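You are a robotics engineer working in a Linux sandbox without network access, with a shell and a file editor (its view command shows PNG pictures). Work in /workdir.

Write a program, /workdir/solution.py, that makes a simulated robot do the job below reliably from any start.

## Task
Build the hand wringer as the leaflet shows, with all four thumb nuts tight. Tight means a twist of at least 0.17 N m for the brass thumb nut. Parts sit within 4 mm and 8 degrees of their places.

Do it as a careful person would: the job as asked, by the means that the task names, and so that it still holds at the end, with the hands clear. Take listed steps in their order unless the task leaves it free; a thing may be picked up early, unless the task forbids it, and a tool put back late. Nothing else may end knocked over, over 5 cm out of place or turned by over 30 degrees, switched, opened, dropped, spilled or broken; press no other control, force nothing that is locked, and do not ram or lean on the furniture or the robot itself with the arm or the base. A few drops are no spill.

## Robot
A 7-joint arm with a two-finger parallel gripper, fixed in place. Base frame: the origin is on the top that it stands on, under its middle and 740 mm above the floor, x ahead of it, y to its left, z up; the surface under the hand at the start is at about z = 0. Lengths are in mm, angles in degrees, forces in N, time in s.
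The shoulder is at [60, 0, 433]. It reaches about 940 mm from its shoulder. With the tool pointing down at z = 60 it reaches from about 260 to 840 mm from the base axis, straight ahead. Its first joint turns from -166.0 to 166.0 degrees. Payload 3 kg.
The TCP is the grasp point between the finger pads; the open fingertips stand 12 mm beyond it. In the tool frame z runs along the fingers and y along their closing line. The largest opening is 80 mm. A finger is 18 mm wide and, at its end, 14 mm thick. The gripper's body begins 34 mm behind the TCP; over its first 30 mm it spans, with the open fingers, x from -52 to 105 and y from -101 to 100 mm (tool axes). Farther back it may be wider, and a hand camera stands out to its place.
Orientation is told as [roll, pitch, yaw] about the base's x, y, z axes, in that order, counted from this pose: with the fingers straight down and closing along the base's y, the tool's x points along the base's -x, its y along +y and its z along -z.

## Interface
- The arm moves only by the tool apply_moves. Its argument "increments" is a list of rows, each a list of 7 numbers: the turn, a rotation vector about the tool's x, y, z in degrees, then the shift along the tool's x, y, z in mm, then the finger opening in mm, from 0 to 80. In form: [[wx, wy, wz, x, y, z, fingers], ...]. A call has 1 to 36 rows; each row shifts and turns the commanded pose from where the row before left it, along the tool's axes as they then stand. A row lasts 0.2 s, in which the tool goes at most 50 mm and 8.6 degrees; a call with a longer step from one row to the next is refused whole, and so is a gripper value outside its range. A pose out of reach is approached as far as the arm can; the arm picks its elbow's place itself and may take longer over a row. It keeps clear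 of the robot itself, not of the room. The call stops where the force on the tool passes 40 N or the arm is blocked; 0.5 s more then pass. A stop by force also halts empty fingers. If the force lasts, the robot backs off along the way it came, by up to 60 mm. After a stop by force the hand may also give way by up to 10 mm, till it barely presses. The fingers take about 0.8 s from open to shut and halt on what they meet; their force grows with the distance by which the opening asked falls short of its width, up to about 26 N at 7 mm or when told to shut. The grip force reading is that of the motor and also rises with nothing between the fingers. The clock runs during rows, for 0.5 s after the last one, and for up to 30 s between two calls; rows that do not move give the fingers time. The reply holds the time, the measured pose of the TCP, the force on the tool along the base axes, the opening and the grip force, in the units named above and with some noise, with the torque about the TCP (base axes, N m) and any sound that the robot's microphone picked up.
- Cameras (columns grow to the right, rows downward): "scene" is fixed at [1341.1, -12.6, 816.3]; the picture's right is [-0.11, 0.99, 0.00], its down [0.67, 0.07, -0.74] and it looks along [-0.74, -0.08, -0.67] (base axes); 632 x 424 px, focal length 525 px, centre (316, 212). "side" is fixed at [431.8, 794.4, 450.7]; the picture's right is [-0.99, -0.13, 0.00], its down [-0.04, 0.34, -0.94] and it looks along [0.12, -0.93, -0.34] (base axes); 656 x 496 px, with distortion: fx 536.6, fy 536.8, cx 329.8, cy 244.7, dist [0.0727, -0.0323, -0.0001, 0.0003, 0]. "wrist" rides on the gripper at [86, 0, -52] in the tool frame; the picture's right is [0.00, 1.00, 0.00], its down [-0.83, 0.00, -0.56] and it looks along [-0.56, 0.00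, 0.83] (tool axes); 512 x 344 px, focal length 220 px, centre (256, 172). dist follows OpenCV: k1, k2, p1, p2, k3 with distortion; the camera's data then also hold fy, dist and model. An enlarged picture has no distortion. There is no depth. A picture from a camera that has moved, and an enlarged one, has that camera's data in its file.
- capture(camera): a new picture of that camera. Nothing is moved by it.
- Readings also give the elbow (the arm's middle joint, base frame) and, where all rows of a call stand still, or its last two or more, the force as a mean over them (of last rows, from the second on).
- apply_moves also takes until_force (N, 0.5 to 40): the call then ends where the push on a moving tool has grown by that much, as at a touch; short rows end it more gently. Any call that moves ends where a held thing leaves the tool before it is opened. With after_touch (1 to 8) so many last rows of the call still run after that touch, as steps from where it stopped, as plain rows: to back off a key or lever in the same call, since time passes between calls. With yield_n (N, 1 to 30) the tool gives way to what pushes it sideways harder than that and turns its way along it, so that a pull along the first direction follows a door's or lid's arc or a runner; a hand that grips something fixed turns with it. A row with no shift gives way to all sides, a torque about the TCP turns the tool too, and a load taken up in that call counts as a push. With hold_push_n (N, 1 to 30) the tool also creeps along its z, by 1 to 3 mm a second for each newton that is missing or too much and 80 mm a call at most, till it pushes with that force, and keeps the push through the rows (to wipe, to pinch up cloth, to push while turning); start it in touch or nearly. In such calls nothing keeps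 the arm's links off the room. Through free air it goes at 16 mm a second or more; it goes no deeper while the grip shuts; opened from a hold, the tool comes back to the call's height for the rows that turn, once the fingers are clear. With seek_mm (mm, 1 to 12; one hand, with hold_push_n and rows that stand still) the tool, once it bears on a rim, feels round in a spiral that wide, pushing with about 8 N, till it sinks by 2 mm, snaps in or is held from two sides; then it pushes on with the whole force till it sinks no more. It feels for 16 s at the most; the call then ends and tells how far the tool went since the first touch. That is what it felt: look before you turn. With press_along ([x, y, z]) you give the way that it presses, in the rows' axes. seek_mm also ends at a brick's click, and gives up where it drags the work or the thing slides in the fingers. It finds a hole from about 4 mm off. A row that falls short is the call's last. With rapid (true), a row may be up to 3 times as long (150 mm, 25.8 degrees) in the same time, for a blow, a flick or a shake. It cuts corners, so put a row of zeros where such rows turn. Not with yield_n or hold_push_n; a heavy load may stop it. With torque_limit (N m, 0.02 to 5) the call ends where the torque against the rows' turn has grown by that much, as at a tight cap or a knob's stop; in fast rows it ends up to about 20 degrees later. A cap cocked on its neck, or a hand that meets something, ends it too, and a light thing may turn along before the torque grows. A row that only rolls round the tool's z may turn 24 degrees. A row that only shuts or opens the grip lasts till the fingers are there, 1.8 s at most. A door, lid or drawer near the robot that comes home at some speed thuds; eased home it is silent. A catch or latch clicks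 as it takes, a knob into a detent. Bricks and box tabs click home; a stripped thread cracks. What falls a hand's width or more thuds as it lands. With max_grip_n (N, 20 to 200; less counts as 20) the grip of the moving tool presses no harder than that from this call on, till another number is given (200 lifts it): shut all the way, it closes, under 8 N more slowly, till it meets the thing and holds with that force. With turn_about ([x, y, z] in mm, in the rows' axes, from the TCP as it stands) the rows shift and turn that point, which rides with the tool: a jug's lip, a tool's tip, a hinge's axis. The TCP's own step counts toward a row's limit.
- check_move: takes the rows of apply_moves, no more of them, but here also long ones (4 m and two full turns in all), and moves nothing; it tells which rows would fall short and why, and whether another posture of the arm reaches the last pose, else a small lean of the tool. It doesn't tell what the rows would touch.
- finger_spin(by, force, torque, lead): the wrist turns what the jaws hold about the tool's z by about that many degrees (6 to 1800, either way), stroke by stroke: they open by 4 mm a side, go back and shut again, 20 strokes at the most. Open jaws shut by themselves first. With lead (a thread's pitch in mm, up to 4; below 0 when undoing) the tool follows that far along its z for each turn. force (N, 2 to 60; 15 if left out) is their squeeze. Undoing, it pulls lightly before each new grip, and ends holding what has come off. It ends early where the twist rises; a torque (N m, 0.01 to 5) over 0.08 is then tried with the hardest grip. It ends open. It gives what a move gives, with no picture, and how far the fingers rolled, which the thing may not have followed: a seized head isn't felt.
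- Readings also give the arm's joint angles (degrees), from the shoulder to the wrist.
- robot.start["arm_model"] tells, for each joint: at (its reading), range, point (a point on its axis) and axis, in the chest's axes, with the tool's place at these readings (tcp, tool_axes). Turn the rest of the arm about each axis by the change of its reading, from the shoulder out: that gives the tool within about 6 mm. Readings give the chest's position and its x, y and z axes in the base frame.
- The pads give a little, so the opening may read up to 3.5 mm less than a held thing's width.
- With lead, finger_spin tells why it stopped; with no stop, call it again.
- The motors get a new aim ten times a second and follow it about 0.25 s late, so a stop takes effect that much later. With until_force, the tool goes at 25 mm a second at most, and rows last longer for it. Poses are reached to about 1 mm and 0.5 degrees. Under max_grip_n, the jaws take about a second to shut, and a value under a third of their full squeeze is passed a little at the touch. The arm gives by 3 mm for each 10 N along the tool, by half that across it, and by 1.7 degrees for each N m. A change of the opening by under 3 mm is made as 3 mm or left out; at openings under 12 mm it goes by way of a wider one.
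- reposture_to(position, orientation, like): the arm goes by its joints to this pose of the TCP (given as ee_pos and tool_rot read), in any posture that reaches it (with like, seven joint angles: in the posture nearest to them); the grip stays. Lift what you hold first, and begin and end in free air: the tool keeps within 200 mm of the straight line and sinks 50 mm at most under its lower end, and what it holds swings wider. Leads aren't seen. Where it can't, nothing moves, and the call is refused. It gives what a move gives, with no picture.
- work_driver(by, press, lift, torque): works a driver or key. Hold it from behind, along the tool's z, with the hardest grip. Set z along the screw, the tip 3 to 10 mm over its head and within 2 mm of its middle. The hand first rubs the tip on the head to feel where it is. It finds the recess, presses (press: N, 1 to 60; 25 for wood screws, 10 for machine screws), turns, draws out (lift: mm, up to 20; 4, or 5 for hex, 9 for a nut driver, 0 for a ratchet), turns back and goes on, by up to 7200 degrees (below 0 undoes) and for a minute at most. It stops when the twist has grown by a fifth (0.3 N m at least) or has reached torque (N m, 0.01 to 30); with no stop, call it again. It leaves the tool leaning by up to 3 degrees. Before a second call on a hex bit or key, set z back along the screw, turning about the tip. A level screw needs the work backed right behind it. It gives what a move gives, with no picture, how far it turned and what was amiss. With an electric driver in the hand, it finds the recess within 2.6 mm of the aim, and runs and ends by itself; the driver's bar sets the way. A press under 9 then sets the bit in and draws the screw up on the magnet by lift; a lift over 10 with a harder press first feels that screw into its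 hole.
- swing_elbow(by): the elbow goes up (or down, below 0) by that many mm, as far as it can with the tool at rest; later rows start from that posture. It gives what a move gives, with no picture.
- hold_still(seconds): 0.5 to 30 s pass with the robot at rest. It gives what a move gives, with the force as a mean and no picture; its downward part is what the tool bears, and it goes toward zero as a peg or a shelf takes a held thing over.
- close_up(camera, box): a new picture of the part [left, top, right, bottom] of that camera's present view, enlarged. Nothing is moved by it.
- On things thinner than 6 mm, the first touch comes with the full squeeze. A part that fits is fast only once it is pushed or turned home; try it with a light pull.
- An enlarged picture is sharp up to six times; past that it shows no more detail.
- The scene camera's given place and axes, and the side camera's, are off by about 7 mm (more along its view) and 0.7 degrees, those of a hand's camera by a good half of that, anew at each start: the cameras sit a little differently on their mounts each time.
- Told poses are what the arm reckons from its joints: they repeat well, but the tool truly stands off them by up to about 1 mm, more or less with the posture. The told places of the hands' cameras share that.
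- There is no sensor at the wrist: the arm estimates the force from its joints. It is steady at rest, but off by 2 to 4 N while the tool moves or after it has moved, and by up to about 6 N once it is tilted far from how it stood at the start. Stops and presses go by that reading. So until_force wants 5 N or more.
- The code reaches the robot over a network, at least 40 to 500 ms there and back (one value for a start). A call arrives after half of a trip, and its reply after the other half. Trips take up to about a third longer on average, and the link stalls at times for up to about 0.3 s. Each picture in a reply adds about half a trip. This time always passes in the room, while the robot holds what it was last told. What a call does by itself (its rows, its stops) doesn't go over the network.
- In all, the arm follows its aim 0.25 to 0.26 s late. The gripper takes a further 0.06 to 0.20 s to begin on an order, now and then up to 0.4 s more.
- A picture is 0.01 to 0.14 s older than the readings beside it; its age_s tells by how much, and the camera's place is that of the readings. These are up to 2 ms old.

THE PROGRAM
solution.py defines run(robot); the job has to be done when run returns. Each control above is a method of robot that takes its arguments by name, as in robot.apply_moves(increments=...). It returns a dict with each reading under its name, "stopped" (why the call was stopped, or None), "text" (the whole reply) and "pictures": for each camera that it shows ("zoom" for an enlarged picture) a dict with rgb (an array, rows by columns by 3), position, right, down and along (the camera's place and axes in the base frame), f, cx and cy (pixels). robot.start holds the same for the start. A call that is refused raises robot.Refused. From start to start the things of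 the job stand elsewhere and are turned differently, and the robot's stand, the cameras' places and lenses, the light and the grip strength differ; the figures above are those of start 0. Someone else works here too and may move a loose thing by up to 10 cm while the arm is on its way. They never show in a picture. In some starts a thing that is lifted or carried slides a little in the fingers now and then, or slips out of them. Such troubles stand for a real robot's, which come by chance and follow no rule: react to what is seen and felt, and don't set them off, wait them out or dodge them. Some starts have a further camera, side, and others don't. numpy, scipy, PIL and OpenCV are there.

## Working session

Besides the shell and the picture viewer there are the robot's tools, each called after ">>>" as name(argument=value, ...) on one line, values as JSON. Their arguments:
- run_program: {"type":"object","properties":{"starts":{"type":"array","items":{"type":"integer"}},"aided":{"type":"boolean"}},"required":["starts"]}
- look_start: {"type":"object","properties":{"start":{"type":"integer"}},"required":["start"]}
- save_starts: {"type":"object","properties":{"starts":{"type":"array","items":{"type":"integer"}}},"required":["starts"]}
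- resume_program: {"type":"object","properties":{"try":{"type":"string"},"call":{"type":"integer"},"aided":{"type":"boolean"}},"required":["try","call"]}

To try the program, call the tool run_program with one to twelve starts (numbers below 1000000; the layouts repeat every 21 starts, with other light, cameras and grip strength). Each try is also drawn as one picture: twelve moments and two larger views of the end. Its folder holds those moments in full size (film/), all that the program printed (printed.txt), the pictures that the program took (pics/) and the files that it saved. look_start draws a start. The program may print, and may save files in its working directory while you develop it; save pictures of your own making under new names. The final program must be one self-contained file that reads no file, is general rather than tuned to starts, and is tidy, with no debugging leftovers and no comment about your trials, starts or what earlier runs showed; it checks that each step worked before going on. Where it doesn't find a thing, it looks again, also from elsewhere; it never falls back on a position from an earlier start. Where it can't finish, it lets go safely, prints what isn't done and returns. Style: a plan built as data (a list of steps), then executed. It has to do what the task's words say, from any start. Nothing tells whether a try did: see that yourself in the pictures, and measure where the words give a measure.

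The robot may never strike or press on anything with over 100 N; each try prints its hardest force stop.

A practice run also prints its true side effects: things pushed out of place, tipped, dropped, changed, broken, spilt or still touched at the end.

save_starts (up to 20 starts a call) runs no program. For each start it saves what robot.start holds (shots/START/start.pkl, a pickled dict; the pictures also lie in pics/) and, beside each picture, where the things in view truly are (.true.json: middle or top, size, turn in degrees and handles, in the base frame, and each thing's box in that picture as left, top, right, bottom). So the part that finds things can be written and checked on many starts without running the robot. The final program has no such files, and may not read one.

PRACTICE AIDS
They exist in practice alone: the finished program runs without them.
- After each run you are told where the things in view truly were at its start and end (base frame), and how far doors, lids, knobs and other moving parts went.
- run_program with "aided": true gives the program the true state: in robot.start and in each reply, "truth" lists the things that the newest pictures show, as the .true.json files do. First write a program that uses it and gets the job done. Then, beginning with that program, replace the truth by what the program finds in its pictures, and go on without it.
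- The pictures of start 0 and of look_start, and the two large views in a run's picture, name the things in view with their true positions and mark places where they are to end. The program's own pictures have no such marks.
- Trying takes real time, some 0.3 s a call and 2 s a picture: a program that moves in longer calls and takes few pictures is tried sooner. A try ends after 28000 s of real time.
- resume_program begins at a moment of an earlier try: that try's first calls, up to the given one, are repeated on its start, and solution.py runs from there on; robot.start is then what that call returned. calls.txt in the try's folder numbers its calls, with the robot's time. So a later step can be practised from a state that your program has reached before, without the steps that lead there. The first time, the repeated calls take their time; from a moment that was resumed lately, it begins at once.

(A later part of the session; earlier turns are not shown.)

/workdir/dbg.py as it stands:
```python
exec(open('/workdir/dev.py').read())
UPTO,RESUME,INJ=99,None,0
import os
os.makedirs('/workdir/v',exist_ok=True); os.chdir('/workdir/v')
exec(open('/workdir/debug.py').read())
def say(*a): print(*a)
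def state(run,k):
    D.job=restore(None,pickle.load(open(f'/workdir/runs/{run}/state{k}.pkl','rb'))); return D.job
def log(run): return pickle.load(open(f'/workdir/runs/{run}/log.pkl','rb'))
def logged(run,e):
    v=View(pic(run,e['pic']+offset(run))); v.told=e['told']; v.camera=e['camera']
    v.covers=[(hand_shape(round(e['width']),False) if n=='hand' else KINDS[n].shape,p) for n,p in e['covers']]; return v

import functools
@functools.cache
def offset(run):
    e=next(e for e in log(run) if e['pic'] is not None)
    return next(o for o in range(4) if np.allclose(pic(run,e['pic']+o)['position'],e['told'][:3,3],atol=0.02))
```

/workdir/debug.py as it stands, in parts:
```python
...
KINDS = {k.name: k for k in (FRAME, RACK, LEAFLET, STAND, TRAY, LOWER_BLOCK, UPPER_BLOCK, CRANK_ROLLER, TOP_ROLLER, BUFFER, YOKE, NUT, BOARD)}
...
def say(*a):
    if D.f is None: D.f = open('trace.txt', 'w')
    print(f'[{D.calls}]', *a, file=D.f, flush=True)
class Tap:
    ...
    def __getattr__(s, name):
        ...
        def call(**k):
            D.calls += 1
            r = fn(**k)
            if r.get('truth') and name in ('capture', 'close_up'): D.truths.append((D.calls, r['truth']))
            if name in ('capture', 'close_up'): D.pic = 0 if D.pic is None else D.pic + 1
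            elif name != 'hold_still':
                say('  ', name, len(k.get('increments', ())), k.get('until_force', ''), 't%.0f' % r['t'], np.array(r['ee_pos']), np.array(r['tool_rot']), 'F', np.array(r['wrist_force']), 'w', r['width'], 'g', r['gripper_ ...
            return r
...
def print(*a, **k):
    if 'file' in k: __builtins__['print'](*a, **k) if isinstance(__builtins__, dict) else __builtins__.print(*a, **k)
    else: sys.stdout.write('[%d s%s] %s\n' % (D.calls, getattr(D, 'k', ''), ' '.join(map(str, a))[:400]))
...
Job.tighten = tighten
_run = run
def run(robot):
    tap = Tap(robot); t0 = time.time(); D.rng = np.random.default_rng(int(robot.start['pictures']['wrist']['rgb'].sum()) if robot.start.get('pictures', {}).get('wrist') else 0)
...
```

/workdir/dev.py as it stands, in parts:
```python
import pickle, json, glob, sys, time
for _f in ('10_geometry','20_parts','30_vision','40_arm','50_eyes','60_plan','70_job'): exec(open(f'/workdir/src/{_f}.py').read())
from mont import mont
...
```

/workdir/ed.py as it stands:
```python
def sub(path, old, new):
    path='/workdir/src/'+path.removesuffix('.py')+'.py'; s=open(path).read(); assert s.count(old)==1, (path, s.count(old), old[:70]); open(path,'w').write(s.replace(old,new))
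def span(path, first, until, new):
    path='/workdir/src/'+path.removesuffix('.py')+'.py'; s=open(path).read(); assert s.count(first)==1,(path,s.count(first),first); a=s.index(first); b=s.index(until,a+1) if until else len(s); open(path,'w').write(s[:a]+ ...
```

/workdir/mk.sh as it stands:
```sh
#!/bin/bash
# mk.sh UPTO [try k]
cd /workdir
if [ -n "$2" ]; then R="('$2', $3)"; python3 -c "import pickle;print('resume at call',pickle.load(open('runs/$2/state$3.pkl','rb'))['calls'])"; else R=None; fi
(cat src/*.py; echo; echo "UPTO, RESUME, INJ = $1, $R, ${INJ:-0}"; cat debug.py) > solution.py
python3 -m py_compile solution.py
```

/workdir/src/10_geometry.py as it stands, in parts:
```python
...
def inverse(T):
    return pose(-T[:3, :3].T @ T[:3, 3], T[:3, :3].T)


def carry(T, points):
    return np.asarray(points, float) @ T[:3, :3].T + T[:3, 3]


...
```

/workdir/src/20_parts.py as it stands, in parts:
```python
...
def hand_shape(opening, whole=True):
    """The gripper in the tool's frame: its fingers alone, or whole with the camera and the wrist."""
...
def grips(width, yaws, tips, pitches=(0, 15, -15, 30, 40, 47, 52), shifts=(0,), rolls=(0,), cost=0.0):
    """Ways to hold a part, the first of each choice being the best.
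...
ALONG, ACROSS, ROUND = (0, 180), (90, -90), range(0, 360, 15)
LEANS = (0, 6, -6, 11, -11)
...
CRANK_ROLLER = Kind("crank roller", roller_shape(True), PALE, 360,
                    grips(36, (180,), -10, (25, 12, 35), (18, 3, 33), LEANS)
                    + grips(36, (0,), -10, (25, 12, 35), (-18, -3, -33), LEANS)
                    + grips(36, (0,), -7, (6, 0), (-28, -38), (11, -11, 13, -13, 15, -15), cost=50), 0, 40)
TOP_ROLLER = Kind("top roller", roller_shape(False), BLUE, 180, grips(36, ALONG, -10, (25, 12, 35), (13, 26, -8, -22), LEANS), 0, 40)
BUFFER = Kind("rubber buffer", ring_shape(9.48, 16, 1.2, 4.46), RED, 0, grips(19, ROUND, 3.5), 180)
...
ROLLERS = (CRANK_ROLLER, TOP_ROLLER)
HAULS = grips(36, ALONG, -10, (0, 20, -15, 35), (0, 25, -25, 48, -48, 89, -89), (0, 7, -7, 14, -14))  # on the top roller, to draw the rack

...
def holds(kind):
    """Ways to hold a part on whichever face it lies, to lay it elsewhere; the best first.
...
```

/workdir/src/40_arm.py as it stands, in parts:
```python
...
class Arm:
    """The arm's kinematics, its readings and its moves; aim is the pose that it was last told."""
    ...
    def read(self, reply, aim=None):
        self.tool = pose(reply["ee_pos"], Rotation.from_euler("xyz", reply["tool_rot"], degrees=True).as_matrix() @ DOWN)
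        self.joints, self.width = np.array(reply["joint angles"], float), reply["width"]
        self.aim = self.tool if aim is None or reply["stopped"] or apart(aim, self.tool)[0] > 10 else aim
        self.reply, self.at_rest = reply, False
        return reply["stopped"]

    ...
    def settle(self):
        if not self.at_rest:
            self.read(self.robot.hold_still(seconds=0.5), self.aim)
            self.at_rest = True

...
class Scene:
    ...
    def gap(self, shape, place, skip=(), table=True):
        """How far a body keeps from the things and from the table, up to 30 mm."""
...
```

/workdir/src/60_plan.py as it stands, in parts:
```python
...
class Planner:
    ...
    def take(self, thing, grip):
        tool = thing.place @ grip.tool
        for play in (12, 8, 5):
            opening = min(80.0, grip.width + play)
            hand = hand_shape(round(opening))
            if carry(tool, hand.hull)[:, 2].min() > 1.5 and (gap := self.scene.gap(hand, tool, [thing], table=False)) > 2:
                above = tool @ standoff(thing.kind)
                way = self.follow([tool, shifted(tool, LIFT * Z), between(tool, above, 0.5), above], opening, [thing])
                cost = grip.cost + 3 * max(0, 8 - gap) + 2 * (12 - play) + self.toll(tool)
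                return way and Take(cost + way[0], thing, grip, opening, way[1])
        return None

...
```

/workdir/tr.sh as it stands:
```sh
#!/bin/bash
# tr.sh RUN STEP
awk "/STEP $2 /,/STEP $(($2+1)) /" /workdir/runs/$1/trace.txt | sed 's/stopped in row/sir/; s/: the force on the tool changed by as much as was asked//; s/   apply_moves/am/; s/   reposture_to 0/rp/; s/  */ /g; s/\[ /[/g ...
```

```bash
cd /workdir; export OMP_NUM_THREADS=1 OPENBLAS_NUM_THREADS=1; cat > /tmp/a.py <<'E'
exec(open('/workdir/dbg.py').read())
def g(kind,grip): return round(float(hand_shape(round(min(80,grip.width+8))).gap(kind.shape,inverse(grip.tool),5)),1)
for kind in KINDS.values():
    if not kind.grips: continue
    for name,gs in (('grips',kind.grips),('holds',HAULS if kind in ROLLERS else holds(kind))):
        bad=collections.defaultdict(list)
        for x in gs:
            v=g(kind,x)
            if v<1: bad[x.face,x.pitch].append(v)
        print(kind.name,name,len(gs),{k:(len(v),min(v)) for k,v in bad.items()})
E
python3 /tmp/a.py; grep -h "rp.*35\. \|reposture.* 3[45]\.[0-9] " runs/04[38]*/trace.txt | wc -l; for r in runs/04[38]*; do for s in 3 4; do ./tr.sh ${r#runs/} $s | grep "w 3[56].[0-9] g [2-4]" | head -1 | grep -o "\] \[[^]]*\] F" | awk '{printf "%s ", $3}'; done; done
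```

```text
[0 s] drip tray grips 56 {}
[0 s] drip tray holds 2904 {(0, -29): (16, -4.6), (0, 51): (30, -6.7), (0, 46): (4, -2.5), (2, -29): (34, -10.3), (3, -29): (34, -10.3), (2, 40): (26, -4.8), (3, 40): (26, -4.8), (2, 46): (54, -9.9), (3, 46): (54, -9.9), (2, 51): (54, -11.0), (3, 51): (54, -11.0), (1, -29): (28, -6.9), (1, 46): (52, -3.3), (1, 51): (52, -7.6)}
[0 s] lower block grips 28 {}
[0 s] lower block holds 1264 {}
[0 s] upper block grips 28 {}
[0 s] upper block holds 972 {}
[0 s] crank roller grips 114 {(0, 35): (30, -6.3)}
[0 s] crank roller holds 280 {(0, 20): (5, -7.2), (0, -15): (36, -8.9), (0, 35): (65, -6.3)}
[0 s] top roller grips 120 {(0, 35): (40, -6.3)}
[0 s] top roller holds 280 {(0, -15): (26, 0.2), (0, 35): (60, -6.3)}
[0 s] rubber buffer grips 168 {}
[0 s] rubber buffer holds 2494 {}
[0 s] yoke grips 56 {(0, 52): (2, -0.8)}
[0 s] yoke holds 1604 {(0, 51): (2, -1.4), (1, 51): (2, -1.4), (4, 46): (2, -2.8), (5, 46): (2, -2.8), (4, 51): (4, -6.5), (5, 51): (4, -6.5)}
[0 s] thumb nut grips 168 {}
[0 s] thumb nut holds 1811 {}
[0 s] feed board grips 20 {}
[0 s] feed board holds 2344 {(0, -29): (14, -4.1), (1, -29): (14, -4.1), (0, 46): (26, -0.9), (1, 46): (26, -0.9), (0, 51): (26, -5.1), (1, 51): (26, -5.1), (2, -29): (36, -10.3), (3, -29): (36, -10.3), (2, 40): (26, -4.9), (3, 40): (26, -4.9), (2, 46): (54, -9.8), (3, 46): (54, -9.8), (2, 51): (54, -10.9), (3, 51): (54, -10.9)}
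350
0.1 24.9 -0.2 25.2 19.8 19.9 0.2 0. 20.1 25.2 24.9 24.8 25.2 24.9 20. 20.2 -0.2 0.2 0.1 -0.1 0. 24.5 0.1 12.1 -0.1 25. 19.6 20.1 25. 25.1 12.2 25. 0.1 0. -15.1 -0.1 0. 0. 25.1 24.8 11.8 24.9 0. -0.2 -14.7 -14.9 
```

```bash
cd /workdir; export OMP_NUM_THREADS=1 OPENBLAS_NUM_THREADS=1; python3 - <<'E'
from ed import *
sub('20_parts','''grips(36, (180,), -10, (25, 12, 35), (18, 3, 33), LEANS)''','''grips(36, (180,), -10, (25, 18, 12), (18, 3, 33), LEANS)''')
sub('20_parts','''grips(36, (0,), -10, (25, 12, 35), (-18, -3, -33), LEANS)''','''grips(36, (0,), -10, (25, 18, 12), (-18, -3, -33), LEANS)''')
sub('20_parts','''grips(36, ALONG, -10, (25, 12, 35), (13, 26, -8, -22), LEANS)''','''grips(36, ALONG, -10, (25, 18, 12), (13, 26, -8, -22), LEANS)''')
sub('20_parts','''(0, 20, -15, 35), (0, 25''','''(0, 20, -13, 26, 35), (0, 25''')
sub('60_plan','''            if carry(tool, hand.hull)[:, 2].min() > 1.5 and (gap := self.scene.gap(hand, tool, [thing], table=False)) > 2:
''','''            fitting = carry(tool, hand.hull)[:, 2].min() > 1.5 and hand.gap(thing.kind.shape, inverse(grip.tool), 1) > 0
            if fitting and (gap := self.scene.gap(hand, tool, [thing], table=False)) > 2:
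''')
s=open('debug.py').read()
s=s.replace("'w', r['width'], 'g'", "*(('T%.3f' % r['wrist_torque'][2],) if 'torque_limit' in k else ()), 'w', r['width'], 'g'")
s=s.replace('''_run = run
''','''_resists = Arm.resists
def resists(self, torque):
    r = _resists(self, torque); t1 = self.reply['wrist_torque'][2]; self.settle(); say('twist', r, t1, self.reply['wrist_torque'][2], 'g', self.reply['gripper_force']); return r
Arm.resists = resists
_run = run
''',1)
open('debug.py','w').write(s)
E
cat t3.py | head -70; (timeout 560 python3 t3.py plain "range(0,11)" > /tmp/p1.txt 2>&1 &) ; timeout 560 python3 t3.py plain "range(11,21)" > /tmp/p2.txt 2>&1; sleep 20; cut -c1-200 /tmp/p1.txt /tmp/p2.txt
```

```text
# offline Monte Carlo of the planner: python3 t3.py plain|move|drop "range(..)" [n]
from t2 import *
import copy
class Fake(Job):
    def __init__(s,arm,sc):
        s.arm,s.scene,s.planner=arm,sc,Planner(arm,sc); s.drawn=0; s.out=[]; s.load=None; s.trouble=None; s.built={}
        s.bench=ConvexHull(np.vstack([[(0,0)]]+[carry(t.place,t.kind.shape.corners)[:,:2] for t in sc.things if t.kind is not STAND])).equations
    def fr(s,T): return carry(inverse(s.scene.frame.place),T[:3,3])[:2].round().astype(int)
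    def go(s,q,op,load=None):
        if ROUTES and 'NO' in goto(s.arm,s.scene,q,op,load): s.out.append('NOROUTE')
        s.arm.joints=q; s.arm.tool=s.arm.forward(q)[0]
    def grasp(s,tk): s.go(tk.joints,tk.opening); s.load=Load(tk.thing,inverse(tk.grip.tool),tk.grip,tk.thing.place); s.tk=tk
    def lift(s): lifted(s.arm,s.tk)
    def lay_down(s,place):
        t,g=s.load.thing,s.load.grip; s.out.append('<%s f%d p%d l%d %s>%s>'%(t.kind.name,g.face,g.pitch,g.left,s.fr(t.place),s.fr(place)))
        q=s.arm.solve(shifted(place@g.tool,LIFT*Z),s.arm.posture(place@g.tool)); s.go(q,g.width,s.load); t.place=place; s.load=None
        s.arm.tool=place@g.tool@standoff(t.kind); s.arm.joints=s.arm.solve(s.arm.tool,q)
    def forget(s,things,place): s.last=things[0]
    def examine(s,kind,point):
        t=s.last; R=t.place[:3,:3]
        if kind.flip==180 and R[2,2]<-0.5: R=R@spin(180*X)
        if not kind.period and abs(R[2,2])<0.5: z=unit(R[:,2]*(1,1,0)); R=np.array([np.cross(Z,z),Z,z]).T
        f=np.abs(R[2]).argmax(); up=R[:,f]*np.sign(R[2,f]); a=np.cross(up,Z); n=np.linalg.norm(a)
        if n>1e-9: R=spin(a/n*np.degrees(np.arcsin(n)))@R
        t.place=pose(point*(1,1,0))@lying(kind.shape,spin_of(R))
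    def survey(s): pass
    def haul(s,tk,d):
        s.out.append('[haul %d]'%d); s.go(tk.joints,tk.opening); s.drawn+=d; R=s.scene.riders(); v=d*R[0].place[:3,1]
        for t in R: t.place=shifted(t.place,v)
    def nudge(s,t):
        t0=time.time(); n=s.planner.nudge(t)
        if n is None: s.out.append('{nonudge %.0fs}'%(time.time()-t0)); return False
        s.out.append('{nudge %s %s>%s %.0fs}'%(t.kind.name,s.fr(t.place),s.fr(shifted(t.place,n.shift)),time.time()-t0)); s.go(n.joints,0); t.place=shifted(t.place,n.shift); return True
    def step(s,st):
        if not s.scene.loose(st.kind): return True
        try: tk=s.make_room(st); ok=True; th=tk.thing; s.grasp(tk); s.lift()
        except Setback: ok=False; th=s.scene.loose(st.kind)[0]; s.out.append('%s!%s %s'%(st.kind.name.upper(),s.fr(th.place),'nospot' if any(s.planner.any_take(t) for t in s.scene.loose(st.kind)) else 'notake'))
        if ok:
            put=min(s.planner.puts(st,tk.grip,[th]),key=lambda p:p.cost)
            s.go(put.joints,tk.grip.width,s.load)
        s.load=None; th.seat=flat(*st.seat); th.place=s.scene.frame.place@th.seat; return ok
    def fork(s):
        f=copy.copy(s); f.arm=copy.copy(s.arm); f.scene=Scene(f.arm,[Thing(t.kind,t.place,t.seat) for t in s.scene.things]); f.planner=Planner(f.arm,f.scene); f.out=[]; return f
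W={NUT:[(0,.45),(1,.5),(2,.05)],BUFFER:[(0,.65),(2,.35)],LOWER_BLOCK:[(0,.4),(1,.35),(4,.2),(2,.05)],UPPER_BLOCK:[(0,.6),(1,.15),(2,.1),(4,.15)],YOKE:[(0,.75),(4,.25)]}
def disturb(f,st,mode,rng):
    th=f.scene.loose(st.kind)[0]; p0=th.place; I=inverse(f.scene.frame.place)
    for _ in range(200):
        face=0
        if mode=='move': a=rng.uniform(0,6.283); d=rng.uniform(30,100)*np.array([np.cos(a),np.sin(a),0]); yaw=rng.uniform(-30,30); g=6
        else:
            small=st.kind.size<50; d=np.r_[rng.normal(0,50 if small else 8,2),0]; yaw=rng.uniform(-180,180) if small else rng.uniform(-10,10); g=0.2
            if st.kind in W: face=rng.choice([a for a,_ in W[st.kind]],p=[b for _,b in W[st.kind]])
        P=flat(*(p0[:3,3]+d)[:2],0,yaw_of(p0)+yaw)@lying(st.kind.shape,FACES[face])
        if st.kind is UPPER_BLOCK and face==1: P=flat(*(p0[:3,3]+d)[:2],0,yaw)@lying(st.kind.shape,(152,0,0))
        if f.scene.gap(st.kind.shape,P,[th],table=False)>g and carry(I,P[:3,3])[1]>-260 and STAND.shape.distance(P[None,:3,3]+70*Z)[0]>5: th.place=P; return face,f.fr(P)
if __name__=='__main__':
  mode=sys.argv[1]; ROUTES=mode=='plain' or len(sys.argv)>4; n=bad=0
  for s in eval(sys.argv[2]):
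    t0=time.time(); job=Fake(*world(s)[:2]); rng=np.random.default_rng(s)
    for k,st in enumerate(PLAN):
        if mode!='plain' and st.kind not in ROLLERS and job.scene.loose(st.kind):
            for _ in range(int(sys.argv[3])):
                f=job.fork(); t1=time.time(); d=disturb(f,st,mode,rng); ok=True
                for s2 in PLAN[k:]:
                    if s2.kind is st.kind: ok&=f.step(s2)
                n+=1; bad+=not ok
                if not ok or time.time()-t1>40 or 'NOROUTE' in f.out or 'nudge' in ''.join(f.out): print(s,k,*d,' '.join(f.out),'%.0fs'%(time.time()-t1),flush=True)
        job.step(st)
    if mode!='plain': print('#',s,n,bad,flush=True)
    if mode=='plain': print(s,' '.join(job.out),'%.0fs'%(time.time()-t0),flush=True)
0 [haul 80] [haul -50] <upper block f0 p30 l0 [  74 -110]>[  60 -120]> 17s
1 <feed board f0 p0 l0 [ -73 -133]>[ -30 -135]> [haul 30] 18s
2 <drip tray f0 p42 l0 [ 384 -158]>[ -70 -198]> 17s
3 <thumb nut f0 p0 l0 [174   3]>[120 120]> <drip tray f0 p30 l0 [381 -91]>[ -71 -226]> <upper block f0 p15 l0 [173 -85]>[ 180 -105]> 12s
4 <drip tray f0 p42 l0 [ 440 -105]>[ -72 -218]> <lower block f0 p15 l0 [ 362 -130]>[ 315 -165]> [haul 10] 14s
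5 <feed board f0 p0 l0 [ -56 -165]>[   0 -150]> [haul 60] [haul -30] 34s
6 <yoke f0 p30 l0 [222   5]>[210 105]> <drip tray f0 p42 l0 [338  32]>[ -89 -197]> [haul 70] [haul -40] <upper block f0 p30 l0 [ 239 -183]>[ 180 -180]> <rubber buffer f0 p52 l0 [ 334 -113]>[ 180 -180]
7 [haul 90] [haul -70] 23s
8 <upper block f0 p0 l0 [186   0]>[225 -45]> [haul 30] 24s
9 <upper block f0 p0 l0 [177 -48]>[180 -75]> [haul 95] [haul -65] 19s
10 <drip tray f0 p30 l0 [ 399 -212]>[ -37 -215]> 7s
cases 0 failed 0
11 [haul 15] 23s
12 [haul 30] 24s
13 [haul 45] [haul -15] 38s
14 [haul 30] 15s
15 <drip tray f0 p42 l0 [414  66]>[ -35 -184]> <feed board f0 p0 l0 [ -28 -122]>[ 180 -195]> <lower block f0 p30 l0 [  95 -120]>[ 120 -120]> [haul 45] [haul -15] 39s
16 [haul 60] [haul -50] 28s
17 <drip tray f0 p30 l0 [473 -58]>[   2 -222]> [haul 20] <upper block f0 p15 l0 [176 -63]>[180 -90]> 10s
18 <drip tray f0 p42 l0 [467 -48]>[ -33 -203]> [haul 25] [haul -30] <upper block f0 p15 l0 [273  20]>[270 -75]> 22s
19 <drip tray f0 p30 l0 [461   9]>[  43 -206]> [haul 30] 17s
20 <lower block f0 p30 l0 [ 216 -253]>[ 150 -240]> <upper block f0 p40 l0 [ 210 -176]>[ 165 -180]> <rubber buffer f0 p40 l0 [ 306 -166]>[ 165 -165]> 12s
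cases 0 failed 0
```

```bash
cd /workdir; INJ=0.4 ./mk.sh 17
```

```text
(no output)
```

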